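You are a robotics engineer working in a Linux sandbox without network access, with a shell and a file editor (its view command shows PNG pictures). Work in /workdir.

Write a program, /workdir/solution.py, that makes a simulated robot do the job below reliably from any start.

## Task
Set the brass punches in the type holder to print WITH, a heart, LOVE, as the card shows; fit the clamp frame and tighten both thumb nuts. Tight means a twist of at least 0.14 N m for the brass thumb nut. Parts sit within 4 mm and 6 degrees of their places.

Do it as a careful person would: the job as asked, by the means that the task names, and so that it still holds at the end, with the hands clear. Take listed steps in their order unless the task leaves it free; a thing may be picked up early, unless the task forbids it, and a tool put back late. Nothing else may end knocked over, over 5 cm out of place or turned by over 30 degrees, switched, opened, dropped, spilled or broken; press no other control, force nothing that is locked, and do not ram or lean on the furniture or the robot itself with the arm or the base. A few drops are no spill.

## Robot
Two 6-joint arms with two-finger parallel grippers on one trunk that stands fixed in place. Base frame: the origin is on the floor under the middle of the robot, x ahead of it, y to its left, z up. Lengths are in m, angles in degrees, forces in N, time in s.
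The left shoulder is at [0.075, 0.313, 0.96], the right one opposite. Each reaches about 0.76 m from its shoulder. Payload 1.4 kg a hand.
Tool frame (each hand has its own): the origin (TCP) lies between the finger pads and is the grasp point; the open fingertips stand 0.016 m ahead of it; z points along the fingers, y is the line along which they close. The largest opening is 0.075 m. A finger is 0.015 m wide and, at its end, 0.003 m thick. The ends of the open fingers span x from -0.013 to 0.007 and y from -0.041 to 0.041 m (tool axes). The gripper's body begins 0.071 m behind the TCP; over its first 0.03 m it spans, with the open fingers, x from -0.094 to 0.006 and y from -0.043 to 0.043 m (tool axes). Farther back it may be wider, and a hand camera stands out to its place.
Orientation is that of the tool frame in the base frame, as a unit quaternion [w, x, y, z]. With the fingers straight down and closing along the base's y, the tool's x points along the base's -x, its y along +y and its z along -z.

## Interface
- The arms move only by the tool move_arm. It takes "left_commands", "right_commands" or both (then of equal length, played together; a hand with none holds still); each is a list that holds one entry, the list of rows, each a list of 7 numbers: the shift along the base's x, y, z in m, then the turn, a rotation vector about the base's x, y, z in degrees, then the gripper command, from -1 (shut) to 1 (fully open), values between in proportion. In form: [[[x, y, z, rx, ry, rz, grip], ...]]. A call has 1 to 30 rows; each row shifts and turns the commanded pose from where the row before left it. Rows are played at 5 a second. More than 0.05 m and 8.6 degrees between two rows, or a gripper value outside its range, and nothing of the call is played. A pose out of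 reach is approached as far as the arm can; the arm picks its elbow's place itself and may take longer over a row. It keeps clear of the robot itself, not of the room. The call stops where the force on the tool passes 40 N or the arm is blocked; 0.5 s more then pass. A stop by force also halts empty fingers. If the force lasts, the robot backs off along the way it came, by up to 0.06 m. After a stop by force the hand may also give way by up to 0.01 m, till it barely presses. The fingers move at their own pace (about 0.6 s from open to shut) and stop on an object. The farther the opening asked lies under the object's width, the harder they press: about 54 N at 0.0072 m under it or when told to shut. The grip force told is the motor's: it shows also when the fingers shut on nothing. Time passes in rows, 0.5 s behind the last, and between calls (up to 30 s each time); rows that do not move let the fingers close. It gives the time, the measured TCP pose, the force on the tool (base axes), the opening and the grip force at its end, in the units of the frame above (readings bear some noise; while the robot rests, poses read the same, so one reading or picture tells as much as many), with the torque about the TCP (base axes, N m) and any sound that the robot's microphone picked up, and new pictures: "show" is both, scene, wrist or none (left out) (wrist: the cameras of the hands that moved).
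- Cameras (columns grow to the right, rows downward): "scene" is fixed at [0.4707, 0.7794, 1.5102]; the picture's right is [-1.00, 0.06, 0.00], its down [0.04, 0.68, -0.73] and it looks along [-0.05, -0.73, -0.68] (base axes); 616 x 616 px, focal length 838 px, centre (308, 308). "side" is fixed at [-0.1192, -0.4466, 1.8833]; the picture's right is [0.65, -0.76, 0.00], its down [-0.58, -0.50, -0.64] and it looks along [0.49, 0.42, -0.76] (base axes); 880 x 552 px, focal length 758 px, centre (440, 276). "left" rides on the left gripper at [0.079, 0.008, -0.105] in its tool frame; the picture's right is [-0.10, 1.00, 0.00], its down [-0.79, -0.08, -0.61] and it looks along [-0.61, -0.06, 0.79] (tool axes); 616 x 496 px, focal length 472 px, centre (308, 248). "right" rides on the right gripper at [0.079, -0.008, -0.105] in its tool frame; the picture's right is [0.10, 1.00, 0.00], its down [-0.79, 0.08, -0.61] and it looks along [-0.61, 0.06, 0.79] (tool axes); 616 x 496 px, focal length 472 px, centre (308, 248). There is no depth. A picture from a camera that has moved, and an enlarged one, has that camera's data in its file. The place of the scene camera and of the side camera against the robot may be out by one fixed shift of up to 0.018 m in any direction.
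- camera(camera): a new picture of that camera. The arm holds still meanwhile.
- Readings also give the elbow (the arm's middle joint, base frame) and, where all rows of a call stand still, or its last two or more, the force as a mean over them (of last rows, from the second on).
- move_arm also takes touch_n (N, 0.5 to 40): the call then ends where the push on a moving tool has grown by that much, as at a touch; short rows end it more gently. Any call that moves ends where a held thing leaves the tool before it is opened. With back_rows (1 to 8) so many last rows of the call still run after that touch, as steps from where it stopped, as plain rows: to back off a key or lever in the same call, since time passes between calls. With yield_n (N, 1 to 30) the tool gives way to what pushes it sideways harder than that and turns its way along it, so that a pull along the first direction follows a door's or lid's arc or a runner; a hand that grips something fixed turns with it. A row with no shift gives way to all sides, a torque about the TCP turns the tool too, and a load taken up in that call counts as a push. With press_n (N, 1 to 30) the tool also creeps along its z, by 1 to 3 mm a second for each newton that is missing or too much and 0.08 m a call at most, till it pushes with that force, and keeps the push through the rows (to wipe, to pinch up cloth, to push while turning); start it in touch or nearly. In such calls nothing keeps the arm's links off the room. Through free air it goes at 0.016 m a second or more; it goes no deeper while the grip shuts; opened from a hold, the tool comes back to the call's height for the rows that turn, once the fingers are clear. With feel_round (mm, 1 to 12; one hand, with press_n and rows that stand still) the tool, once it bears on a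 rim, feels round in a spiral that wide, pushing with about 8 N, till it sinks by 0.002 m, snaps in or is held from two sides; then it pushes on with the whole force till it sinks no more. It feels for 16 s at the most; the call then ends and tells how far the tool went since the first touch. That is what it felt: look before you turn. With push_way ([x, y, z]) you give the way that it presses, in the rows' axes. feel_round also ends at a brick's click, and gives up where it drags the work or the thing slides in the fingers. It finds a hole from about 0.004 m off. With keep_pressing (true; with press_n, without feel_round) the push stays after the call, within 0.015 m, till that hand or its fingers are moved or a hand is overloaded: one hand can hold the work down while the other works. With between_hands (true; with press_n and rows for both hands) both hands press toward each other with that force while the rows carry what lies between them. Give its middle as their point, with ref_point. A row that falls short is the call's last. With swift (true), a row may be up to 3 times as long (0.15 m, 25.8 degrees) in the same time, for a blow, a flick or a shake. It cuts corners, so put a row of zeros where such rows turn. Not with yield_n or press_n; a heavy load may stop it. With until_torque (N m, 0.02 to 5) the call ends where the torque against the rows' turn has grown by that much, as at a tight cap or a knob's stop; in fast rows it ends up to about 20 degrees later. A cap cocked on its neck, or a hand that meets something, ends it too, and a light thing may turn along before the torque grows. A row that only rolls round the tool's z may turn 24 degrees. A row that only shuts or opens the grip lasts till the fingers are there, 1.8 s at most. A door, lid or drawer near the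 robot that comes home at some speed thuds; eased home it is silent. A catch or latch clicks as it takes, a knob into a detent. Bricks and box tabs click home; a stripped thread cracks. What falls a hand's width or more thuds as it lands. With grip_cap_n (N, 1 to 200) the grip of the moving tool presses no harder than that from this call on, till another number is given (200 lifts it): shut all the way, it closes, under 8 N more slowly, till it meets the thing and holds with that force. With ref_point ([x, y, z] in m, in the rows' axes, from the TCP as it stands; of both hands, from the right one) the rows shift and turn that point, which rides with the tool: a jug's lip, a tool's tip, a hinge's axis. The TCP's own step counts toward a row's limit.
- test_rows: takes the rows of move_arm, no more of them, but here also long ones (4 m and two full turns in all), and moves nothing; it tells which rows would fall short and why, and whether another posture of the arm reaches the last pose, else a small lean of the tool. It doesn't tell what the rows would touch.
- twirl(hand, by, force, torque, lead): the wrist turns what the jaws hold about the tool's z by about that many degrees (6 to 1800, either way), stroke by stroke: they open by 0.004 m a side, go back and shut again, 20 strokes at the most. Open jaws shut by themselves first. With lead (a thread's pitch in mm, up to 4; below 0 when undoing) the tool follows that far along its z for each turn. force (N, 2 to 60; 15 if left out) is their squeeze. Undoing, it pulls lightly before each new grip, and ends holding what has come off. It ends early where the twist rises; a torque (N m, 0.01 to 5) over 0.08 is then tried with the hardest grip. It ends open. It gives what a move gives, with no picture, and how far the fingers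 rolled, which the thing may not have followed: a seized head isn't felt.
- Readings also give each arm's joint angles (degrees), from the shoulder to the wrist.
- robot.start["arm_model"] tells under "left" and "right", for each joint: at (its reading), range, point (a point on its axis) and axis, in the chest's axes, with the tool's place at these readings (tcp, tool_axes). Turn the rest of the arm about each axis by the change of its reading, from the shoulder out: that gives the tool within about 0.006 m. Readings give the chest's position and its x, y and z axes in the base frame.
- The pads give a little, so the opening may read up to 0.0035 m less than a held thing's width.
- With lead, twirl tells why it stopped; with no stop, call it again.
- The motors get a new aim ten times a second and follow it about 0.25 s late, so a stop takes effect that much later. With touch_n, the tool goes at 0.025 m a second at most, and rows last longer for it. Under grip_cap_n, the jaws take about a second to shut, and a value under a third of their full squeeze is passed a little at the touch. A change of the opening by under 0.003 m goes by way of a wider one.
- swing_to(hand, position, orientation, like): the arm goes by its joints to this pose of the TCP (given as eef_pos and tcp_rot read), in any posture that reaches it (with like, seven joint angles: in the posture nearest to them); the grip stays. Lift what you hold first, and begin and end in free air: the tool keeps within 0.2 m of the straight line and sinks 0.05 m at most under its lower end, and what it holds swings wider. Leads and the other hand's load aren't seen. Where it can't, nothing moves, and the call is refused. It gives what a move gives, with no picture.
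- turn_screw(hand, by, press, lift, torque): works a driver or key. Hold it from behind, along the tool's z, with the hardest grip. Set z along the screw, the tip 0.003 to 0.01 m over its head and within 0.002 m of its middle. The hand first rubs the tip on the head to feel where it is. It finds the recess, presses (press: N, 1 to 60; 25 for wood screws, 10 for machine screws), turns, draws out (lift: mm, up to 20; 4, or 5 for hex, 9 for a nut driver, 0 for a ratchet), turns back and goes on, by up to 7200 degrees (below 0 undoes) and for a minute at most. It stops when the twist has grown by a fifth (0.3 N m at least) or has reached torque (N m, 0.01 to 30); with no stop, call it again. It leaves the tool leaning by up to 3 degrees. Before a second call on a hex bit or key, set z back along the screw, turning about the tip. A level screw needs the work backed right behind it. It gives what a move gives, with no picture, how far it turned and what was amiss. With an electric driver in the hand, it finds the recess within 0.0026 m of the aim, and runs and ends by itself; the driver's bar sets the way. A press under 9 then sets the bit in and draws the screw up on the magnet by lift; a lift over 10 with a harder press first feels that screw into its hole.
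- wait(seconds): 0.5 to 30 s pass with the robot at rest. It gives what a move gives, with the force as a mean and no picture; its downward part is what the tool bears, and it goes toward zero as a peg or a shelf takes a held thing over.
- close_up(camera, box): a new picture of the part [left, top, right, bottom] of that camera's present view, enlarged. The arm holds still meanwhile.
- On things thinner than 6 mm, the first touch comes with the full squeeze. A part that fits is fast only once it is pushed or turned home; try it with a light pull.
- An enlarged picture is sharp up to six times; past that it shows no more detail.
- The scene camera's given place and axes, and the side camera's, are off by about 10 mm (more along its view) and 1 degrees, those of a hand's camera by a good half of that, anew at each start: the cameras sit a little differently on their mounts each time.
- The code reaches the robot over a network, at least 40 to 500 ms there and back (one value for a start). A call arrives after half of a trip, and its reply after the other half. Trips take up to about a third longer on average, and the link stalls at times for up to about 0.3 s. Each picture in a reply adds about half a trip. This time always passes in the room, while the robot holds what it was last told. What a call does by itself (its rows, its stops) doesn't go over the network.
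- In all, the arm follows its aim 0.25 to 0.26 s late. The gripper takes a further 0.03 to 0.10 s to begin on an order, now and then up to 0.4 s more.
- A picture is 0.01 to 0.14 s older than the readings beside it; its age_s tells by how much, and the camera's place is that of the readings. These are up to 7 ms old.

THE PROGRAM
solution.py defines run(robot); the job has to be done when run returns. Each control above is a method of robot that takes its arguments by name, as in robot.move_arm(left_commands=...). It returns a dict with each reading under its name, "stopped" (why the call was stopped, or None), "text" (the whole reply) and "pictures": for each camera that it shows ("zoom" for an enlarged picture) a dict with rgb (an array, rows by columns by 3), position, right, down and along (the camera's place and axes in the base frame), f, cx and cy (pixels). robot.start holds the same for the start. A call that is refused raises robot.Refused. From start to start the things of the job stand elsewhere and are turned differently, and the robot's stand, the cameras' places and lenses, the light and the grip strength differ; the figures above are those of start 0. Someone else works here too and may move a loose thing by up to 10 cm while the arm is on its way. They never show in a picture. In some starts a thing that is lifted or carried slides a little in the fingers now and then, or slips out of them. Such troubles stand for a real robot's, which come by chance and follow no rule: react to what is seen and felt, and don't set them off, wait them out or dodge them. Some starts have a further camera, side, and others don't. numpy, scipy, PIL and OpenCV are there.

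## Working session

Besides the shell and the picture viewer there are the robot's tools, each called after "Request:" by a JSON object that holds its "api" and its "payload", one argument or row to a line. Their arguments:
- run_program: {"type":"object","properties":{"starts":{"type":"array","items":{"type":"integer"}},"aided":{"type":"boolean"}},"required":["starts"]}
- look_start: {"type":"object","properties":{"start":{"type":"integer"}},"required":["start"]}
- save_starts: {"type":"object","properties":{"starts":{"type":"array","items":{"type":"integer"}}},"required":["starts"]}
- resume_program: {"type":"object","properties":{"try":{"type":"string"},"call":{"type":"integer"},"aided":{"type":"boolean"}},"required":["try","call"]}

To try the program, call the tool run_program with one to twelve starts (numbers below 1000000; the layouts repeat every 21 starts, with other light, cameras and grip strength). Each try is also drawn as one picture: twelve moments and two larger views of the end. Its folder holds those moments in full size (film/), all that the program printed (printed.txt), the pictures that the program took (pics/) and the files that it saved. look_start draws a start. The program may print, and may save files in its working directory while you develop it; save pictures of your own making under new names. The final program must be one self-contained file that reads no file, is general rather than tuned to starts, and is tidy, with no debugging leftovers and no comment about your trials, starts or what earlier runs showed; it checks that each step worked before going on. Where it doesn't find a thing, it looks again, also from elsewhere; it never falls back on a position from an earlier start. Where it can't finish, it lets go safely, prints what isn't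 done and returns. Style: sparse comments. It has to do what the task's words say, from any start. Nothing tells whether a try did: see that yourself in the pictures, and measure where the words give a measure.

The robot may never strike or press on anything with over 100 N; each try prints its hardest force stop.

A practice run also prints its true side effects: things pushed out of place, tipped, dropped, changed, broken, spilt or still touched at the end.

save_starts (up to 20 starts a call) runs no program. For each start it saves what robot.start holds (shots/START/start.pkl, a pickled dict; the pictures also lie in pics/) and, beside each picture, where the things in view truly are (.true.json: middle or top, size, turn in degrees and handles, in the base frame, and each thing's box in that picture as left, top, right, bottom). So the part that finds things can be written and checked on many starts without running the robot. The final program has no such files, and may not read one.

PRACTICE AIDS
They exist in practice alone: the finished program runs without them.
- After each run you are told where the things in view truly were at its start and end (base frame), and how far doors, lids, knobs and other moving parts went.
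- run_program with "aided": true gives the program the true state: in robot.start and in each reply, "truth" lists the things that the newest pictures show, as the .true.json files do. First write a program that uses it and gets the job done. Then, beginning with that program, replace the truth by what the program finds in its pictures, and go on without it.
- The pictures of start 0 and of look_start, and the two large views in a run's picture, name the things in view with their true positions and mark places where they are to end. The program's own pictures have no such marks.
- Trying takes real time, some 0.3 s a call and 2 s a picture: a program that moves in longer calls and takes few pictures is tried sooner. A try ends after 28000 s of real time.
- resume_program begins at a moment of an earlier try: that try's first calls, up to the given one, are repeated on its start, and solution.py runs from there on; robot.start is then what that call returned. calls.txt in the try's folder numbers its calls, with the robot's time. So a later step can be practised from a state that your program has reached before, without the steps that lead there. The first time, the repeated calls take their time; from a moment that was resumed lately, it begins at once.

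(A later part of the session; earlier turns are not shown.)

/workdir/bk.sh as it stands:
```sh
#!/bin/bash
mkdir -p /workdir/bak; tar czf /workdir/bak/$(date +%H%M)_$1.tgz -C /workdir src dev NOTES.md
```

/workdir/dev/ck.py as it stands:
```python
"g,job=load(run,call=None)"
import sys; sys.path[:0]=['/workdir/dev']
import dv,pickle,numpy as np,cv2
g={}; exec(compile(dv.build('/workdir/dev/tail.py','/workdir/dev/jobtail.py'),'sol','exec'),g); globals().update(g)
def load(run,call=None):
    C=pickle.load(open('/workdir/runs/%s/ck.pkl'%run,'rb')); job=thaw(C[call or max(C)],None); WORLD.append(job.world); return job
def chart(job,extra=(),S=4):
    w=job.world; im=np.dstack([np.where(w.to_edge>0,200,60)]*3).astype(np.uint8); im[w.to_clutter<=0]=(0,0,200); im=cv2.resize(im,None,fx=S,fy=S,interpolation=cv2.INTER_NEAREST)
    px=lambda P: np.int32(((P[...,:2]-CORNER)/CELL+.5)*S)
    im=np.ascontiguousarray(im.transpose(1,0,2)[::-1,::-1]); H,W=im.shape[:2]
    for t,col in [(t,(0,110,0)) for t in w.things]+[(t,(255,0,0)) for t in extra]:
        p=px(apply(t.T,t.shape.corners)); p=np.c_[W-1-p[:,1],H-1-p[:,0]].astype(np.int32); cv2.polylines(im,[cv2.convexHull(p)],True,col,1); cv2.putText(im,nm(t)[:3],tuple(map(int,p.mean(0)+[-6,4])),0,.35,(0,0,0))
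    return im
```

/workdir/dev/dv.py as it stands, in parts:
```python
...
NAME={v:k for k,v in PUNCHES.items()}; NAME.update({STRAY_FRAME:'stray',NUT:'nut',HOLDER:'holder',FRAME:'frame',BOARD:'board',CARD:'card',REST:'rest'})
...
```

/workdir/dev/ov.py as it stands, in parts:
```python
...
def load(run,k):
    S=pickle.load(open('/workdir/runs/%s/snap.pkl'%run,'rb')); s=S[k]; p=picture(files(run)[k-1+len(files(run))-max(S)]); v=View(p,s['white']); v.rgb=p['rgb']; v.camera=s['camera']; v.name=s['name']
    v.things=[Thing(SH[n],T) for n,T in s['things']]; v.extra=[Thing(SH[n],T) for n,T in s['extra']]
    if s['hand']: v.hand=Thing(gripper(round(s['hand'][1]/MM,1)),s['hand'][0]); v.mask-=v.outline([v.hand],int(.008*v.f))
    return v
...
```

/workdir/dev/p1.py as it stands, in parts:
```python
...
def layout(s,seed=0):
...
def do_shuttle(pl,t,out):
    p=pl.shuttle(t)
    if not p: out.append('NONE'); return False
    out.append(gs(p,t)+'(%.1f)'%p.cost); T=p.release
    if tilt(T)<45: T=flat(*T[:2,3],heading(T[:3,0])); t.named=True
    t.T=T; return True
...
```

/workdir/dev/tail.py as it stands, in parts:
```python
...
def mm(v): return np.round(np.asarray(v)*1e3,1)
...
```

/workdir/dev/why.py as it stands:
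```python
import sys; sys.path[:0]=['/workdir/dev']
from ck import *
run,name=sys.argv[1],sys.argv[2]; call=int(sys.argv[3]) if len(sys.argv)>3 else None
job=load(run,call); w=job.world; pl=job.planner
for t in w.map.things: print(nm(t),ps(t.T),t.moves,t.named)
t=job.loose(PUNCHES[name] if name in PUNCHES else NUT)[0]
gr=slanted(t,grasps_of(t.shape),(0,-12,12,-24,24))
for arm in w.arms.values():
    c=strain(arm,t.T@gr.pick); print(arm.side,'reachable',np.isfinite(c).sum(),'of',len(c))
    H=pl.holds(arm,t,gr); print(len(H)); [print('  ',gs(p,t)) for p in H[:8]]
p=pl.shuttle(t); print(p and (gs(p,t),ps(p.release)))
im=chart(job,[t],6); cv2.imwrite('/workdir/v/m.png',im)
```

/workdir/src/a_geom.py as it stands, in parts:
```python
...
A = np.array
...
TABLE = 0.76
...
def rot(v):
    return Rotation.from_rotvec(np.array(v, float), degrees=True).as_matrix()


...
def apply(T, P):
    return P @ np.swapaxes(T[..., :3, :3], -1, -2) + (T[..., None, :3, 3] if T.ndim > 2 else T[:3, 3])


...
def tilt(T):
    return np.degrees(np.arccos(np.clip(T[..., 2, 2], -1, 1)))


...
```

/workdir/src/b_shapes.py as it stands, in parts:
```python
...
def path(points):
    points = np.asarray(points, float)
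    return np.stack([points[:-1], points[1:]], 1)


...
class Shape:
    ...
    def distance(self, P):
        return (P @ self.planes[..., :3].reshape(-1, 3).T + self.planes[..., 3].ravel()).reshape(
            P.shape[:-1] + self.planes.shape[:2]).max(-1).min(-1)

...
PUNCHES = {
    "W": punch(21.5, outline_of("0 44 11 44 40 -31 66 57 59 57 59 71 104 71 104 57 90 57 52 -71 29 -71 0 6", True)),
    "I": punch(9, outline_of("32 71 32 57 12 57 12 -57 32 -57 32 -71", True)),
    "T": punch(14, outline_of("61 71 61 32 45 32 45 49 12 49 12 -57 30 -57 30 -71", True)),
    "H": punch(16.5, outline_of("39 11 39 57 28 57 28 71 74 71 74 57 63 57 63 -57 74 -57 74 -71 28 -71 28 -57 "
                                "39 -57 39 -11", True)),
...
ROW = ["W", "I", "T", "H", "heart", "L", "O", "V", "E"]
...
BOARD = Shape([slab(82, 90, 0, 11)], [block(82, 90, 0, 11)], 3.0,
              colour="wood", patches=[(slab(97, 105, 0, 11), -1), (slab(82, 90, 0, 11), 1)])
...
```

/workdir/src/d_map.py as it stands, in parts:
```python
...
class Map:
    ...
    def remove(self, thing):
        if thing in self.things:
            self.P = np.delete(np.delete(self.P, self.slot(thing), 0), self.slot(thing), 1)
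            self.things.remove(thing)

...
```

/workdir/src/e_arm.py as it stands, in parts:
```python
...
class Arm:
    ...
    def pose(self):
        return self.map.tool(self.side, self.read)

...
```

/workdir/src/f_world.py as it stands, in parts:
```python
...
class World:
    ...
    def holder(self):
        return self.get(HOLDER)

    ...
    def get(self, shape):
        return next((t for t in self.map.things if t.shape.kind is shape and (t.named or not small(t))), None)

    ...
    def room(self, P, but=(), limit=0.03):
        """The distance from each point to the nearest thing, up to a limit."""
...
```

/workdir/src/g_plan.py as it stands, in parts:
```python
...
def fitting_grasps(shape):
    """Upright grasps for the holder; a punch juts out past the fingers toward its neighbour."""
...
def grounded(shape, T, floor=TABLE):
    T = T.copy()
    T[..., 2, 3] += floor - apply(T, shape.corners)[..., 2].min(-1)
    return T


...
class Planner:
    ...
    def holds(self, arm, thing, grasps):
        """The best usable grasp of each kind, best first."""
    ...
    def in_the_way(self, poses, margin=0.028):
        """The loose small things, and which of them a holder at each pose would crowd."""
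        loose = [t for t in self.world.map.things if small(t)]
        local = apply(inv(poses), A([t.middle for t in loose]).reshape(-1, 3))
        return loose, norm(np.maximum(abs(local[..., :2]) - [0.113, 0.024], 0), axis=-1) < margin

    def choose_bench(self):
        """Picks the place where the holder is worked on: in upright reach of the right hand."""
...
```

```bash
cd /workdir && cp v/m.png v/m41.png; grep "TAKE\|TROUBLE\|SURVEY\|SLIP\| set " runs/034_start45/trace.txt | cut -c1-170 | tail -52 | awk 'NR<=60' | uniq -f3; python dev/why.py 034_start45 L; python - <<'E'
import cv2,numpy as np
a=cv2.imread('/workdir/v/m41.png'); b=cv2.imread('/workdir/v/m.png')
cv2.imwrite('/workdir/v/m.png',np.r_[a[150:,200:1500],b[150:,200:1500]])
E
```

```text
 10 p4      16 SURVEY
 92 p58    166 TAKE nut [ 430.5 -195.3  760. ] yaw 2.6 tilt 0.0 right lean 0 slant 0 w21.8 sp34 k2 c0.06 -> [ 503. -303.  760.] yaw 75.0 tilt 0.0
110 p61    194 TAKE holder [603.1 -93.  760. ] yaw -96.5 tilt 0.0 right lean 24 slant 0 w48.0 sp60 k0 c0.44 -> [ 422. -236.  760.] yaw -90.0 tilt 0.0
112 p62    199   NOT TAKEN op 75.10
112 p62    199 TAKE holder [601.  -94.6 760. ] yaw -96.5 tilt 0.0 right lean 24 slant 0 w48.0 sp60 k0 c0.39 -> [ 428. -236.  760.] yaw -90.0 tilt 0.0
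114 p63    202   NOT TAKEN op 75.10
114 p63    202 TAKE holder [598.6 -92.3 760. ] yaw -96.5 tilt 0.0 right lean 24 slant 0 w48.0 sp60 k0 c0.34 -> [ 428. -236.  760.] yaw -90.0 tilt 0.0
116 p64    205   NOT TAKEN op 75.10
116 p64    205 TAKE holder [596.6 -93.3 760. ] yaw -96.3 tilt 0.0 right lean 24 slant 0 w48.0 sp60 k0 c0.35 -> [ 428. -236.  760.] yaw -90.0 tilt 0.0
120 p66    211   NOT TAKEN op 75.10
120 p66    211 TAKE holder [601.6 -97.  760. ] yaw -96.2 tilt 0.0 right lean 20 slant 20 w10.5 sp22 k108 c0.72 -> [ 428. -236.  760.] yaw -90.0 tilt 0.0
135 p69    241 TAKE W [561.5 318.3 759.9] yaw -1.4 tilt 0.1 left lean 0 slant 0 w21.5 sp34 k270000 c1.85 -> [393. 170. 760.] yaw 45.0 tilt 0.0
138 p70    249   NOT TAKEN op 33.10
138 p70    249 TAKE W [561.4 318.1 759.9] yaw -2.1 tilt 0.0 left lean 6 slant 0 w21.5 sp34 k269994 c0.48 -> [393. 104. 760.] yaw 120.0 tilt 0.0
152 p73    272 TAKE W [394.3 104.8 759.9] yaw 119.4 tilt 0.1 right lean 0 slant 0 w18.0 sp30 k-1 c0.15 
176 p77    316   set W [54.8  0.   9.8] yaw 0.0 tilt 0.0
176 p77    316 TAKE I [447.8 -89.  760. ] yaw -58.8 tilt 0.0 right lean 0 slant 0 w18.0 sp30 k-1 c0.00 
200 p81    352   set I [42.1  0.   9.8] yaw 0.0 tilt 0.0
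200 p81    352 TAKE T [628.4 130.9 760.2] yaw -11.2 tilt 0.3 left lean 30 slant 0 w18.0 sp30 k30 c0.77 -> [393. -72. 760.] yaw -45.0 tilt 0.0
217 p84    381 TAKE T [393.6 -72.9 759.9] yaw -45.6 tilt 0.1 right lean 0 slant 0 w18.0 sp30 k-1 c0.00 
244 p88    425   set T [30.4  0.   9.8] yaw 0.0 tilt 0.0
244 p88    425 TAKE H [518.  310.7 760.1] yaw 14.3 tilt 0.0 left lean 0 slant 0 w16.5 sp29 k270000 c0.43 -> [404.  16. 760.] yaw 90.0 tilt 0.0
259 p91    453 TAKE H [404.8  17.7 760. ] yaw 89.2 tilt 0.1 right lean 0 slant 0 w18.0 sp30 k-181 c0.15 
286 p95    499   set H [15.3  0.   9.8] yaw 180.0 tilt 0.0
286 p95    499 TAKE heart [391.3  52.3 760. ] yaw -68.7 tilt 0.1 right lean 0 slant 0 w18.0 sp30 k-1 c0.04 
308 p99    531   set heart [-0.5  0.   9.8] yaw 0.0 tilt 0.0
308 p99    531 SURVEY
399 p148   713 TROUBLE a part is nowhere to be seen
399 p148   713 SURVEY
517 p210   941 TROUBLE a part is nowhere to be seen
517 p210   941 SURVEY
634 p271  1155 TROUBLE a part is nowhere to be seen
634 p271  1155 SURVEY
725 p317  1318 TAKE V [506.1 219.5 771.3] yaw 161.8 tilt 0.2 left lean 0 slant 0 w15.0 sp27 k90000 c0.34 -> [415.  27. 760.] yaw -30.0 tilt 0.0
741 p320  1350 TROUBLE a part cannot be taken where it lies
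741 p320  1350 SURVEY
768 p334  1405 TROUBLE a part cannot be taken where it lies
frame [509.9 -87.8 772. ] yaw -94.7 tilt 0.0 0 False
nut [ 503.6 -243.1  760. ] yaw 1.4 tilt 0.0 0 False
E [429. -28. 760.] yaw -80.5 tilt 0.1 0 True
N [519.7 126.5 768.8] yaw -89.8 tilt 0.2 0 True
board [519.8 145.6 760. ] yaw 90.2 tilt 0.0 0 False
A [581.8 202.8 768.6] yaw -89.6 tilt 0.2 0 True
O [498.5 169.3 771.3] yaw -90.1 tilt 0.5 0 True
holder [ 423.1 -235.4  760. ] yaw -89.5 tilt 0.0 0 False
nut [ 490.1 -243.8  760. ] yaw 0.9 tilt 0.0 0 False
nut [ 484.6 -302.6  760. ] yaw -1.4 tilt 0.0 0 False
F [581.9 126.9 769. ] yaw -89.6 tilt 0.7 0 True
card [417.  328.2 759.9] yaw -89.9 tilt 0.0 0 False
L [461.7 335.6 760. ] yaw -179.7 tilt 0.1 0 True
V [414.   26.8 759.9] yaw -30.0 tilt 0.2 1 True
left reachable 5961 of 19490
0
right reachable 0 of 19490
0
None
```

View /workdir/v/m.png

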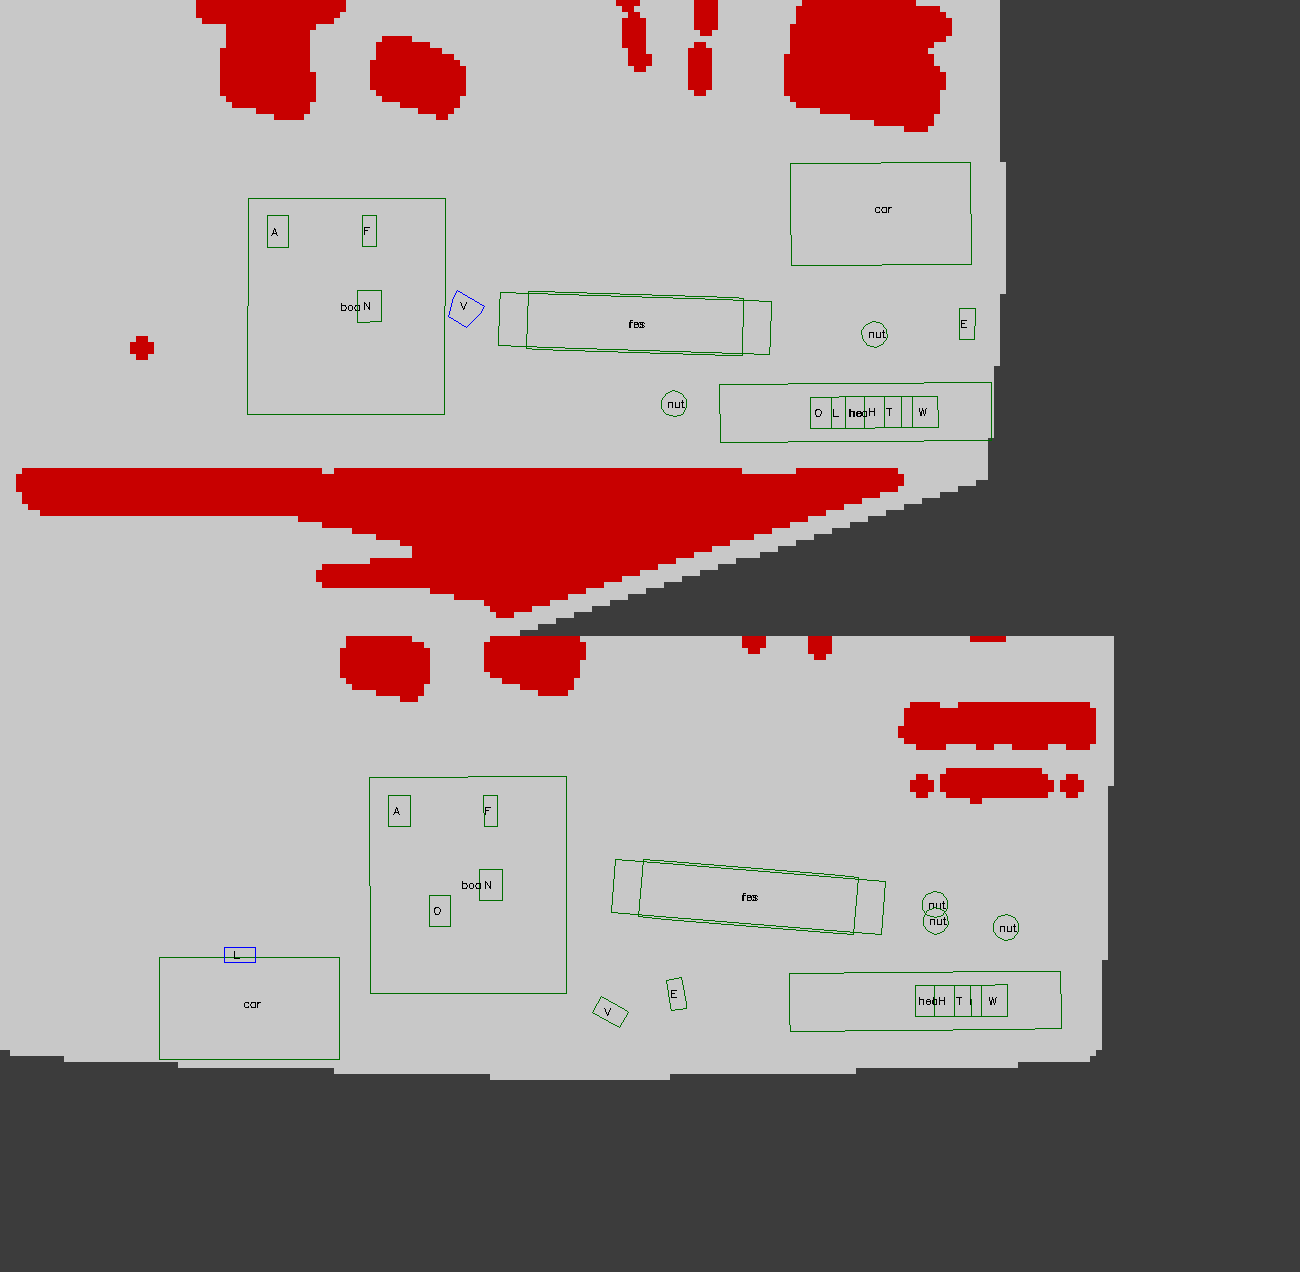

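```bash
cd /workdir && grep -n "card" runs/034_start45/trace.txt | cut -c1-220 | head -20; python - <<'E'
import pickle
L=pickle.load(open('/workdir/runs/034_start45/log.pkl','rb'))
last={}
for i,r in enumerate(L):
    for t in (r[2].get('truth') or []):
        if 'card' in t['name'] or 'nut' in t['name']:
            k=t['name'] if 'card' in t['name'] else 'nut%d'%(t['centre'][1]<-.27)
            c=tuple(round(x,3) for x in t['centre'])
            if k not in last or max(abs(a-b) for a,b in zip(c,last[k]))>.003: print(i,r[0],r[2].get('t'),k,c,t.get('yaw'),t.get('tilt'),r[2].get('right_eef_pos'))
            last[k]=c
E
```

```text
7: 14 p5      22   NEW s card [419.5 360.1 760. ] yaw -89.4 tilt 0.0 d [-0. -0. -0.] sup 0.59 tint 0.27 let 0.00 sh 0.96
47: 41 p28     53   miss l card
60: 49 p33     66   miss r card
77: 69 p46    115   saw s card [420.6 337.4 760. ] yaw -89.2 tilt 0.0 d [ -0.2 -22.    0. ] sup 0.58 tint 0.27 let 0.00 sh 1.00
83: 77 p50    131   miss l card
89: 82 p52    141   miss r card
300:313 p101   537   saw s card [420.7 336.6 760. ] yaw -89.5 tilt 0.0 d [-0.1  0.9 -0. ] sup 0.59 tint 0.34 let 0.00 sh 1.00
307:321 p105   550   miss l card
312:327 p108   561   miss r card
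323:343 p117   597   saw s card [420.6 335.8 760. ] yaw -89.5 tilt 0.0 d [-0.  -0.7 -0. ] sup 0.59 tint 0.33 let 0.00 sh 1.00
330:351 p121   610   miss l card
335:356 p123   621   miss r card
350:373 p133   660   saw s card [420.6 336.2 760. ] yaw -89.6 tilt 0.0 d [-0.   0.4 -0. ] sup 0.58 tint 0.35 let 0.00 sh 1.00
357:382 p138   674   miss l card
362:388 p141   684   miss r card
374:404 p150   720   saw s card [420.5 335.7 760. ] yaw -89.6 tilt 0.0 d [-0.  -0.3 -0. ] sup 0.59 tint 0.29 let 0.00 sh 1.00
381:412 p155   731   miss l card
383:414 p156   734   miss l card
388:419 p158   745   miss r card
400:435 p167   780   saw s card [420.3 335.4 760. ] yaw -89.6 tilt 0.0 d [-0.  -0.3 -0. ] sup 0.58 tint 0.32 let 0.00 sh 1.00Traceback (most recent call last):
  File "<stdin>", line 5, in <module>
AttributeError: 'tuple' object has no attribute 'get'
```

View /workdir/runs/034_start45/film.png

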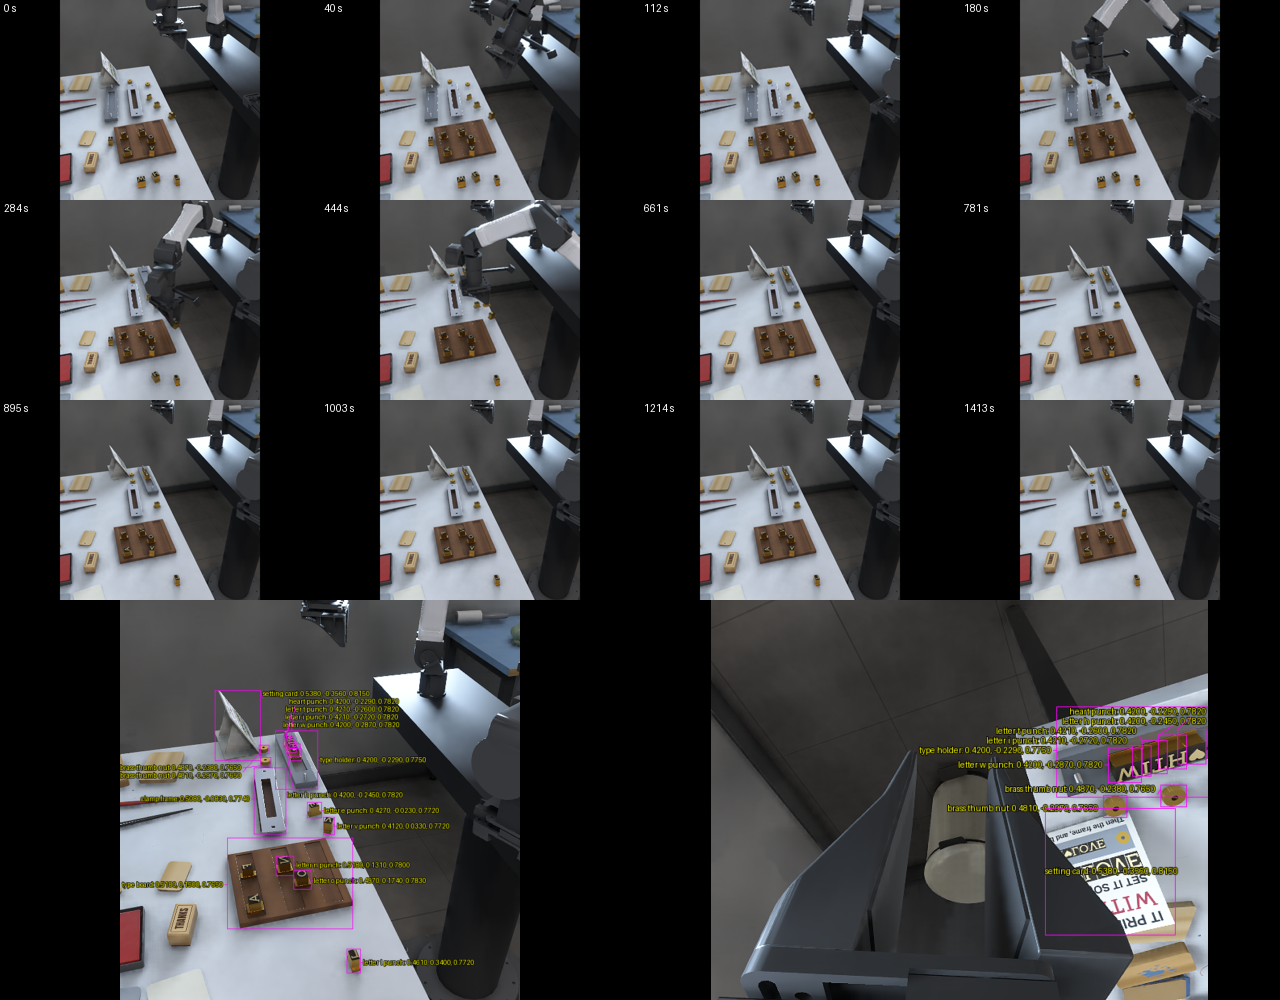

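```bash
cd /workdir && cat dev/tail.py | head -60; grep -n "CARD\|def card" src/b_shapes.py; for f in runs/03[124]_start*/trace.txt; do echo "${f:5:14} $(grep 'NEW . card' $f | head -3 | awk '{print $5,$7,$8,$9,$11,$(NF-6),$(NF-4),$NF"|"}' | tr '\n' ' ') first-survey: $(head -120 $f | grep ' card' | grep -v MAP | awk '{print $4,$5,($4=="saw")?$(NF-6)"/"$(NF-4):""}' | tr '\n' ',')" | cut -c1-230; done
```

```text
# ================================================================ development only
import pickle, time, traceback
np.set_printoptions(linewidth=200,suppress=True,precision=4)
NAME={v:k for k,v in PUNCHES.items()}; NAME.update({STRAY_FRAME:'stray',NUT:'nut',HOLDER:'holder',FRAME:'frame',BOARD:'board',CARD:'card',REST:'rest'})
LOG=[]; LINES=[]; NPIC=[0]; NOW=[0.]
def say(*a):
    LINES.append('%3d p%-3d %5.0f '%(len(LOG),NPIC[0],NOW[0])+' '.join(('%.2f'%x if isinstance(x,(float,np.floating)) else str(x)) for x in a))
def mm(v): return np.round(np.asarray(v)*1e3,1)
def nm(t): return NAME.get(t.shape.kind,'?')+('' if t.named or t.shape.glyph is None else '?')
def ps(T): return '%s yaw %.1f tilt %.1f'%(mm(place(T)),heading(T[:3,0]),tilt(T))
class Spy:
    def __init__(s,r): s.r=r; s.start=r.start; s.Refused=r.Refused
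    def __getattr__(s,n):
        def call(**k):
            try: r=getattr(s.r,n)(**k)
            except s.Refused as e: LOG.append((n,k,{'refused':str(e)})); say('REFUSED',n,str(e)[:200]); raise
            LOG.append((n,k,{a:({c:{x:y for x,y in p.items() if x!='rgb'} for c,p in b.items()} if a=='pictures' else b) for a,b in r.items()}))
            NPIC[0]+=len(r.get('pictures') or {}); NOW[0]=r.get('t',NOW[0])
            ex=[l for l in r['text'].split('\n') if l.strip() and not l.startswith(('t:','left_','right_','chest','zoom','The picture')) and 'joints allow' not in l and n not in('close_up','camera')]
            if ex or r.get('stopped'): say('   ##',n,r.get('stopped'),[e[:420] for e in ex if not e.startswith("stopped")])
            return r
        return call
def wrap(cls,name,before=None,after=None):
    f=getattr(cls,name)
    def g(*a,**k):
        if before: before(*a,**k)
        r=f(*a,**k)
        if after: after(r,*a,**k)
        return r
    setattr(cls,name,g)
WORLD=[]
_best=best_of
def best_of(fits):
    f=_best(fits)
    if WORLD: WORLD[-1].last_fit=f
    return f
wrap(World,'__init__',after=lambda r,s,*a: WORLD.append(s))
wrap(World,'record',before=lambda s,v,t,f: setattr(s,'_was',(t.T.copy(),t in s.map.things)),after=lambda r,s,v,t,f: (f.shape.radius>.03 or not s._was[1] or norm(place(t.T)-place(s._was[0]))>.001) and say('  saw' if s._was[1] else '  NEW',v.name[0],nm(t),ps(t.T),'d',mm(place(t.T)-place(s._was[0])),'sup',f.support,'tint',f.tint,'let',float(f.letter),'sh',f.share))
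wrap(World,'track',after=lambda r,s,v,t,least=0: r or least or say('  miss',v.name[0],nm(t)))
wrap(World,'calibrate',after=lambda r,s,a: say('mount',a.side,mm(place(a.mount)-place(a.given_mount)),rotvec(a.mount@inv(a.given_mount)).round(2)))
def dump():
    w=WORLD[-1]
    for t in w.map.things: say('MAP',nm(t),ps(t.T))
    for h in SHOULDER:
        e=w.map.of(h); say(h,'dq',np.degrees(e[:6]).round(1),'sag',(e[6:12]*1e3).round(1),'shift',mm(e[18:21]),'cam',np.degrees(e[21:24]).round(2),'foot',mm(e[24:27]),np.degrees(e[27:29]).round(1),'link',mm(e[30:]))
def guarded(main):
    def run(robot):
        t0=time.process_time()
        try: main(Spy(robot))
        except Exception: print(traceback.format_exc()[-900:]); say(traceback.format_exc())
        finally:
            if WORLD: dump()
            if getattr(robot,'replay',False) is not True:
                open('trace.txt','w').write('\n'.join(LINES)+'\n'); pickle.dump((LOG,{k:v for k,v in robot.start.items()}),open('log.pkl','wb')); pickle.dump(SNAP,open('snap.pkl','wb'))
            print('calls',len(LOG),'pics',NPIC[0],'t',NOW[0],'cpu %.0f'%(time.process_time()-t0))
    return run
SNAP={}
def snap(v,extra=()):
190:CARD_PANELS = [on_card(75, 0, 1), on_card(68, 0.125, 0.347), on_card(68, 0.382, 0.526), on_card(41, 0.19, 0.278)]
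191:CARD = Shape([np.r_[on_card(75, 0, 1), on_card(75, 0, 1, 1)]],
192:             [loop(panel) for panel in CARD_PANELS], 2.0, (), "plain", list(zip(CARD_PANELS, (1, 0, -1, -1))),
031_start23/tr r [ 593.1 -284.3 ] 0.73 0.81 0.98|  first-survey: NEW r ,saw r 0.78/0.81,saw r 0.87/0.75,
031_start25/tr r [ 560.1 -389. ] 0.81 0.66 1.00|  first-survey: NEW r ,saw r 0.97/0.61,
031_start27/tr r [ 551.5 -396.5 ] 0.59 0.84 1.00|  first-survey: NEW r ,saw r 0.71/0.79,
031_start30/tr r [ 636.5 -352.3 ] 0.74 0.46 0.96|  first-survey: 
031_start33/tr r [ 588.7 -345.6 ] 0.76 0.85 0.72|  first-survey: NEW r ,saw r 0.74/0.82,saw r 0.71/0.77,
031_start37/tr r [ 611.6 -244. ] 0.82 0.84 0.97|  first-survey: NEW r ,saw r 0.84/0.86,saw r 0.87/0.81,
032_start1022/ r [ 495.5 -390.2 ] 0.54 0.88 0.87|  first-survey: NEW r ,saw r 0.66/0.80,saw s 0.93/0.12,
032_start1023/ r [ 604.8 -344.7 ] 0.65 0.34 0.95|  first-survey: NEW r ,saw r 0.84/0.39,
032_start1026/ r [ 512. -352.4 ] 0.72 0.58 0.88|  first-survey: NEW r ,saw r 0.79/0.49,saw s 0.70/0.01,saw r 0.78/0.70,saw r 0.76/0.54,saw r 0.86/0.47,saw s 0.71/0.02,saw l 0.77/0.39,saw r 0.72/0.69,saw r 0.68/0.62,saw r 0.79/0.49
032_start21/tr r [ 657. -259. yaw 0.72 0.87 0.97|  first-survey: NEW r ,saw r 0.81/0.86,saw r 0.92/0.81,
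032_start24/tr r [ 590.5 -296. ] 0.61 0.89 0.98|  first-survey: NEW r ,saw r 0.72/0.84,saw r 0.84/0.82,
032_start26/tr r [ 649.4 -333.3 ] 0.82 0.65 0.96|  first-survey: NEW r ,saw r 0.86/0.68,saw s 0.65/0.25,
032_start28/tr r [ 593.5 -340.5 ] 0.73 0.86 0.72|  first-survey: NEW r ,saw r 0.75/0.85,saw r 0.83/0.83,
032_start29/tr r [ 495.2 -300.7 ] 0.69 0.85 0.64|  first-survey: NEW r ,saw r 0.73/0.77,
032_start31/tr r [ 543.9 -308.4 ] 0.57 0.84 0.99|  first-survey: NEW r ,saw r 0.69/0.82,
032_start32/tr r [ 543.7 -199.4 ] 0.77 0.75 1.00|  first-survey: NEW r ,saw r 0.76/0.72,saw r 0.77/0.73,saw r 0.94/0.79,
032_start34/tr r [ 506.1 -294.1 ] 0.70 0.85 0.84|  first-survey: NEW r ,saw r 0.70/0.84,
032_start38/tr r [ 641. -401.6 ] 0.80 0.88 1.00|  first-survey: NEW r ,saw r 0.98/0.83,saw r 0.67/0.84,saw r 0.58/0.83,
034_start1024/ r [ 610.2 -249.4 ] 0.68 0.82 0.97|  first-survey: NEW r ,saw r 0.72/0.82,saw r 0.85/0.72,saw s 0.60/0.22,saw l 0.67/0.37,saw r 0.71/0.79,saw r 0.81/0.40,saw r 0.86/0.73,saw s 0.58/0.20,saw l 0.70/0.37,saw l 0.66/0.4
034_start1029/ r [ 648.8 -252.2 ] 0.74 0.71 0.92|  first-survey: NEW r ,saw r 0.83/0.68,saw r 0.97/0.55,saw l 0.86/0.81,
034_start22/tr r [ 510.1 -348.5 ] 0.54 0.86 0.92|  first-survey: NEW r ,saw r 0.77/0.84,
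034_start35/tr r [ 496.2 -385.2 ] 0.64 0.82 0.76|  first-survey: NEW r ,saw r 0.72/0.74,
034_start36/tr r [ 602.5 -348.4 ] 0.69 0.83 0.75|  first-survey: NEW r ,saw r 0.67/0.84,saw r 0.81/0.75,
034_start39/tr r [ 518.7 -353.2 ] 0.59 0.86 0.96|  first-survey: NEW r ,saw r 0.64/0.84,
034_start40/tr r [ 506.2 -231.5 ] 0.66 0.84 0.72|  first-survey: NEW r ,saw r 0.73/0.84,saw r 0.83/0.70,saw r 0.94/0.82,
034_start41/tr r [ 545.8 -198.5 ] 0.69 0.81 0.93|  first-survey: NEW r ,saw r 0.76/0.60,saw r 0.91/0.75,
034_start45/tr s [419.5 360.1 760. yaw 0.59 0.27 0.96|  first-survey: NEW s ,miss l ,miss r ,saw s 0.58/0.27,miss l ,miss r ,
034_start47/tr r [ 633.5 -343.2 ] 0.85 0.74 0.73|  first-survey: NEW r ,saw r 0.86/0.71,saw r 0.86/0.63,
034_start50/tr r [ 499.1 -297.7 ] 0.64 0.84 0.75|  first-survey: NEW r ,saw r 0.73/0.78,
034_start52/tr r [ 535.9 -286.8 ] 0.62 0.88 0.72|  first-survey: NEW r ,saw r 0.63/0.89,saw r 0.77/0.90,
```

```bash
cd /workdir && ./bk.sh post034; sed -n 1,215p src/b_shapes.py | cut -c1-150 | grep -v '^ *"[0-9]' | sed -n 1,205p
```

```text
# ---------------------------------------------------------------- shapes (given in mm)

def path(points):
    points = np.asarray(points, float)
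    return np.stack([points[:-1], points[1:]], 1)


def loop(points):
    return path(np.r_[points, points[:1]])


def rim(a, b, z):
    return loop([(-a, -b, z), (a, -b, z), (a, b, z), (-a, b, z)])


def slab(a, b, low, high):
    return grid([-a, a], [-b, b], [low, high])


def uprights(a, b, low, high):
    return slab(a, b, low, high).reshape(4, 2, 3)


def block(a, b, low, high):
    return np.r_[rim(a, b, low), rim(a, b, high), uprights(a, b, low, high)]


def circle(x, radius, z, count=16):
    angles = np.arange(count) * 2 * np.pi / count
    return np.c_[x + radius * np.cos(angles), radius * np.sin(angles), np.full(count, z)]


def drum(x, radius, low, high):
    return np.r_[circle(x, radius, low, 10), circle(x, radius, high, 10)]


def dotted(lines, step):
    """Points along the lines, each with the piece of line that it stands for."""
    counts = np.maximum(1, (norm(lines[:, 1] - lines[:, 0], axis=1) / step).round().astype(int))
    pieces = np.repeat((lines[:, 1] - lines[:, 0]) / counts[:, None], counts, 0)
    along = np.concatenate([np.arange(n) + 0.5 for n in counts])
    return (np.repeat(lines[:, 0], counts, 0) + along[:, None] * pieces) * MM, pieces * MM


class Shape:
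    """Convex solids and their looks: edges, drums (x, radius, low, high), and patches that have or lack a colour."""

    def __init__(self, solids, lines=(), step=1.0, drums=(), colour=None, patches=None, glyph=None, rough=0.05,
                 trust=0.3, kind=None):
        self.kind, self.solids = kind or self, [np.asarray(s, float) * MM for s in solids]
        self.corners = np.concatenate(self.solids)
        self.middle = (self.corners.min(0) + self.corners.max(0)) / 2
        self.radius = norm(self.corners - self.middle, axis=1).max()
        self.grain, self.trust = min(self.radius / 3, 0.012), trust
        faces = [np.unique(ConvexHull(s).equations.round(6), axis=0) for s in self.solids]
        self.hull = ConvexHull(self.corners).equations
        self.planes = A([np.resize(f, (max(map(len, faces)), 4)) for f in faces])
        self.drums, self.colour, self.glyph, self.rough = drums, colour, glyph, rough * MM
        self.patches = [(np.asarray(p) * MM, sign) for p, sign in patches or [(s, 1) for s in solids]]
        if len(lines):
            self.dots = dotted(np.concatenate(lines), step)
        if glyph:
            self.glyph_dots = dotted(np.concatenate([loop(np.c_[g, np.full(len(g), 24)]) for g in glyph]), step)

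    def distance(self, P):
        return (P @ self.planes[..., :3].reshape(-1, 3).T + self.planes[..., 3].ravel()).reshape(
            P.shape[:-1] + self.planes.shape[:2]).max(-1).min(-1)

    def hides(self, P, eye, margin=-1e-4):
        at_point = self.planes[..., :3] @ P.T + self.planes[..., 3:] - margin
        slope = (self.planes[..., :3] @ eye + self.planes[..., 3] - margin)[..., None] - at_point
        cross = -at_point / np.where(abs(slope) < 1e-9, 1e-9, slope)
        enter, leave = np.where(slope < 0, cross, 0).max(1), np.where(slope < 0, 1, cross).min(1)
        return (enter < leave).any(0)

    def faces(self, eye):
        return self.glyph is not None and unit(eye - 0.024 * Z)[2] > 0.3

    def coat(self, eye, pixels, size):
        image = np.zeros(size, np.float32)
        for points, sign in self.patches + ([(self.solids[1][1::2], 0)] if self.faces(eye) else []):
            hull = cv2.convexHull((np.clip(pixels(points), -2e3, 2e3) * 8).astype(np.int32))
            cv2.fillConvexPoly(image, hull, sign, shift=3)
        return image

    def edges(self, eye, letter=True):
        """Edge points in sight of the eye, their pieces, and whether the pale side is known to be on their left."""
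        parts = [self.dots]
        for x, radius, low, high in self.drums:
            angles = np.radians(heading(eye - x * MM * X) + np.linspace(-90, 90, 9))
            foot = np.c_[x + radius * np.cos(angles), radius * np.sin(angles), np.full(9, low)]
            parts.append(dotted(path(np.r_[foot[:1] + (high - low) * Z, foot, foot[-1:] + (high - low) * Z]), 1.0))
        plain = sum(len(p) for p, _ in parts)
        if letter and self.faces(eye):
            parts.append(self.glyph_dots)
        P, pieces = map(np.concatenate, zip(*parts))
        seen = ~self.hides(P, eye)
        return P[seen], pieces[seen], (np.arange(len(P)) >= plain)[seen]


def width_of(shape):
    return np.ptp(shape.corners[:, 0])


def outline_of(text, mirrored=False):
    points = A(text.split(), float).reshape(-1, 2) / 10
    return np.r_[points, (points * [-1, 1])[points[:, 0] > 0][::-1]] if mirrored else points


def punch(width, outer, *holes):
    a = width / 2
    glyph = [g if (cv2.contourArea(np.float32(g), True) > 0) == (g is outer) else g[::-1] for g in (outer, *holes)]
    shoulder = path([(-a, 9, 6), (-a, 13, 6), (a, 13, 6), (a, 9, 6), (-a, 9, 6)])
    return Shape([slab(a, 13, 0, 6), slab(a, 9, 0, 22)],
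                 [rim(a, 13, 0), uprights(a, 13, 0, 6), shoulder, shoulder * [1, -1, 1], uprights(a, 9, 6, 22),
                  rim(a, 9, 22)], colour="brass", glyph=glyph)


PUNCHES = {
    "W": punch(21.5, outline_of("0 44 11 44 40 -31 66 57 59 57 59 71 104 71 104 57 90 57 52 -71 29 -71 0 6", True)),
    "I": punch(9, outline_of("32 71 32 57 12 57 12 -57 32 -57 32 -71", True)),
    "T": punch(14, outline_of("61 71 61 32 45 32 45 49 12 49 12 -57 30 -57 30 -71", True)),
    "H": punch(16.5, outline_of("39 11 39 57 28 57 28 71 74 71 74 57 63 57 63 -57 74 -57 74 -71 28 -71 28 -57 "
    "heart": punch(15.8, outline_of("0 40 12 53 33 60 52 53 63 39 66 24 58 2 13 -41 0 -60", True)),
    "L": punch(12, outline_of("54 71 54 57 44 57 44 -57 54 -57 54 -71 -51 -71 -51 -32 -35 -32 -35 -49 19 -49 "
    "O": punch(17.5, circle(0, 1, 0, 24)[:, :2] * [7.5, 7.2], circle(0, 1, 0, 24)[:, :2] * [4.9, 5.1]),
    "V": punch(15, outline_of("0 -34 31 57 26 57 26 71 71 71 71 57 57 57 12 -71", True)),
    "E": punch(13, outline_of("24 -11 -30 -11 -30 11 24 11 24 49 -40 49 -40 32 -56 32 -56 71 59 71 59 57 48 57 "
    "F": punch(11.3, outline_of("13 -11 -21 -11 -21 11 13 11 13 49 -32 49 -32 32 -48 32 -48 71 48 71 48 57 37 57 "
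    "A": punch(18, outline_of("10 71 72 -57 87 -57 87 -71 44 -71 44 -57 47 -57 36 -35", True),
               outline_of("0 43 26 -13", True)),
    "N": punch(19.5, outline_of("-90 71 -44 71 -44 57 -56 57 -56 -41 52 71 77 71 77 -57 90 -57 90 -71 44 -71 44 -57 "
}
ROW = ["W", "I", "T", "H", "heart", "L", "O", "V", "E"]
STUD, POCKET_END, POCKET_SIDE = 100.2, 68.5, 13.35
POCKET_FLOOR, HOLDER_TOP, FRAME_SEAT, NUT_SEAT, STUD_TOP = 9.8, 15.4, 15.8, 19.8, 29.5
WIDTHS = A([width_of(PUNCHES[name]) for name in ROW])
PACKED = POCKET_END * MM - WIDTHS.cumsum() + WIDTHS / 2


def walls(a, b, inner_a, inner_b, low, high):
    return [grid(x, y, [low, high]) for s in (-1, 1)
            for x, y in (([-a, a], [s * inner_b, s * b]), ([s * inner_a, s * a], [-b, b]))]


def on_card(a, low, high, side=-1):
    return A([(x, side * 42.5 * (1 - t) + 8.2 * t, 109 * t) for x, t in ((-a, low), (a, low), (a, high), (-a, high))])


def holder_shape(row=(), clamped=False, kind=None):
    """The holder: empty, with a row of letters, or also with the frame on."""
    solids = [slab(113, 24, 0, POCKET_FLOOR), *walls(113, 24, POCKET_END, POCKET_SIDE, 0, HOLDER_TOP),
              *[drum(x, 3, 0, STUD_TOP) for x in (-STUD, STUD)]]
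    lines = [block(113, 24, 0, HOLDER_TOP), *[loop(circle(x, 1.9, STUD_TOP, 10)) for x in (-STUD, STUD)]]
    lines += [loop(np.c_[g, np.full(len(g), 24)] + [x / MM, 0, POCKET_FLOOR])
              for name, x in zip(row, PACKED) for g in PUNCHES[name].glyph]
    patches = [(slab(123, 36, 0, HOLDER_TOP), -1), (slab(113, 24, 0, HOLDER_TOP), 1)]
    if row:
        solids += [slab(67, 13, 0, POCKET_FLOOR + 6), slab(67, 9, 0, POCKET_FLOOR + 22)]
        patches.append((slab(69, 13, HOLDER_TOP, POCKET_FLOOR + 24), 0))
    else:
        lines.append(block(POCKET_END, POCKET_SIDE, POCKET_FLOOR, HOLDER_TOP))
    if clamped:
        solids += walls(113, 22, 70.5, 10.2, FRAME_SEAT, NUT_SEAT)
        lines += [rim(113, 22, NUT_SEAT), rim(70.5, 10.2, NUT_SEAT)]
        patches = [(slab(123, 36, 0, HOLDER_TOP), -1), (slab(113, 24, 0, STUD_TOP + 5), 0)]
    drums = [(x, 3, HOLDER_TOP, STUD_TOP - 1.4) for x in (-STUD, STUD)]
    return Shape(solids, lines, 1.5, drums, "steel", patches, rough=0.25 if row else 0.05, trust=0.03, kind=kind)


HOLDER = holder_shape()
SET_HOLDER, CLAMPED_HOLDER = holder_shape(ROW, False, HOLDER), holder_shape(ROW, True, HOLDER)
FRAME_BODY = walls(113, 22, 70.5, 10.2, 0, 4)
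FRAME_LINES = [block(113, 22, 0, 4), block(70.5, 10.2, 0, 4), *[loop(circle(x, 3.7, 4)) for x in (-STUD, STUD)]]
FRAME = Shape(FRAME_BODY, FRAME_LINES, 1.5, (), "wood", [(slab(113, 22, 4, 4), -1), (slab(70, 10, 4, 4), 1)],
              trust=0.03)
STRAY_FRAME = Shape(FRAME_BODY, FRAME_LINES, 1.5, (), "wood", [(slab(113, 22, 4, 4), -1), (slab(72, 12, 4, 4), 0)],
                    trust=0.03, kind=FRAME)
FULL_ROW = Shape([slab(69, 13, HOLDER_TOP, POCKET_FLOOR + 6), slab(69, 9, HOLDER_TOP, POCKET_FLOOR + 24)])
REST = Shape([slab(90, 24, 0, 3.5), *[slab(7, 24, 0, 12) + x * X for x in (-74, 74)]])
NUT = Shape([drum(0, 6.5, 0, 11), drum(0, 10.9, 2, 11)], [loop(circle(0, 10.82, 11, 32)), loop(circle(0, 3.2, 11))],
            1.0, [(0, 10.82, 2, 11)], "brass", rough=0.25, trust=0.1)
BOARD = Shape([slab(82, 90, 0, 11)], [block(82, 90, 0, 11)], 3.0,
              colour="wood", patches=[(slab(97, 105, 0, 11), -1), (slab(82, 90, 0, 11), 1)])
CARD_PANELS = [on_card(75, 0, 1), on_card(68, 0.125, 0.347), on_card(68, 0.382, 0.526), on_card(41, 0.19, 0.278)]
CARD = Shape([np.r_[on_card(75, 0, 1), on_card(75, 0, 1, 1)]],
             [loop(panel) for panel in CARD_PANELS], 2.0, (), "plain", list(zip(CARD_PANELS, (1, 0, -1, -1))),
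             rough=0.5, trust=0.01)
FINGER = [(16, -4.5, 2.9), (-12, -31, 7.9), (-49, -76, 25), (-64, -90, 25)]


@functools.lru_cache(None)
def gripper(opening):
    """The hand at an opening in mm; its edges are the outline of the fingertips."""
    half, solids, lines, skin = opening / 2, [], [], []
    for side in (A([1, 1, 1]), A([1, -1, 1])):
        cuts = A([grid([x, 6], [half, half + thick], [z]) for z, x, thick in FINGER]) * side
        solids += [np.r_[a, b] for a, b in zip(cuts, cuts[1:])]
        lines += [path(A(p) * side) for p in ([(6, half + 7.7, -11), (6, half + 2.9, 15.3)],
                                              [(5.5, half, 16), (-4.5, half, 16), (-21, half, -2.3)])]
        for a, b, count, step in zip(cuts, cuts[1:], (8, 4, 2), (4.0, 10.0, 16.0)):
            skin += [dotted(loop(c[[0, 1, 3, 2]]), step)[0] for c in np.linspace(a, b, count)]
        skin.append(cuts[0] * MM)
    body, camera = grid([-94, 8], [-43, 43], [-61, -170]), grid([62, 96], [-24, 24], [-87, -125])
    skin += [MM * grid(*np.linspace(box[0], box[-1], 5).T) for box in (body, camera)]
```

```bash
cd /workdir && cat > dev/p2.py <<'E'
"offline: random dropped poses of punches; how many can be brought to a fitting grasp"
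import sys; sys.path[:0]=['/workdir/dev']
from p1 import *
import p1
def dropped(w,t,rng):
    b=w.get(BOARD); bx,by=b.T[:2,3]
    while True:
        p=A([rng.uniform(bx-.12,min(.70,bx+.14)),rng.uniform(by-.3,by+.2),0]); k=rng.random()
        R_=rot(rng.uniform(0,360)*Z)@(rot(rng.choice([-90,90])*Y) if k<.55 else rot(rng.choice([-104,104])*X) if k<.9 else rot(180*X))
        floor=.771 if b.distance(p+.762*Z)<-.005 else TABLE
        T=grounded(t.shape,pose(p,R_)@pose(-t.shape.middle),floor)
        r=w.room(apply(T,t.shape.dots[0]),[t]).min()
        if r>-1e-4 and (r<.004 or rng.random()<.4): return T,k
if __name__=='__main__':
  N=int(sys.argv[1]); tot=collections.Counter()
  for s in map(int,sys.argv[2:]):
    w=layout(s); pl=Planner(w); rng=np.random.default_rng(s)
    try: pl.choose_bench()
    except Exception as e: continue
    loose,m=pl.in_the_way(pl.bench.T[None])
    for t,k in zip(loose,m[0]):
        if k: w.map.remove(t)
    w.holder.T=pl.bench.T
    for n in range(N):
        sh=PUNCHES[ROW[rng.integers(9)]]; t=w.get(sh)
        if not t: continue
        T0=t.T; t.T,k=dropped(w,t,rng); T1=t.T; out=[]; t0=time.time(); res='LOOP'
        for _ in range(5):
            P=pl.holds(w.arms['right'],t,fitting_grasps(t.shape)) if tilt(t.T)<14 else []
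            if P and P[0].cost<1: res='ok'; break
            if not do_shuttle(pl,t,out): res='NONE'; break
        tot[res]+=1; tot['moves']+=len(out); tot['t']+=time.time()-t0
        if res!='ok': print(s,NAME[sh],mm(apply(T1,sh.middle)).round(),'tilt %.0f'%tilt(T1),'room %.0f'%(1e3*w.room(apply(T1,sh.dots[0])[apply(T1,sh.dots[0])[:,2]>apply(T1,sh.corners)[:,2].min()+.003],[t]).min()),res,*out,flush=True)
        t.T=T0
  print(dict(tot))
E
ls shots | tr '\n' ' '; (timeout 280 python dev/p2.py 6 0 2 4 6 8 10 12 14 16 18 > /tmp/a.txt & timeout 280 python dev/p2.py 6 1 3 5 7 9 11 13 15 17 19 20 > /tmp/b.txt; wait); cat /tmp/a.txt /tmp/b.txt
```

```text
0 1 10 11 12 13 14 15 16 17 18 19 2 20 21 22 23 3 4 5 6 7 8 9 Traceback (most recent call last):
  File "/workdir/dev/p2.py", line 33, in <module>
    if res!='ok': print(s,NAME[sh],mm(apply(T1,sh.middle)).round(),'tilt %.0f'%tilt(T1),'room %.0f'%(1e3*w.room(apply(T1,sh.dots[0])[apply(T1,sh.dots[0])[:,2]>apply(T1,sh.corners)[:,2].min()+.003],[t]).min()),res,*out,flush=True)
                                   ^^
NameError: name 'mm' is not defined. Did you mean: 'MM'?
Traceback (most recent call last):
  File "/workdir/dev/p2.py", line 33, in <module>
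    if res!='ok': print(s,NAME[sh],mm(apply(T1,sh.middle)).round(),'tilt %.0f'%tilt(T1),'room %.0f'%(1e3*w.room(apply(T1,sh.dots[0])[apply(T1,sh.dots[0])[:,2]>apply(T1,sh.corners)[:,2].min()+.003],[t]).min()),res,*out,flush=True)
                                   ^^
NameError: name 'mm' is not defined. Did you mean: 'MM'?
```

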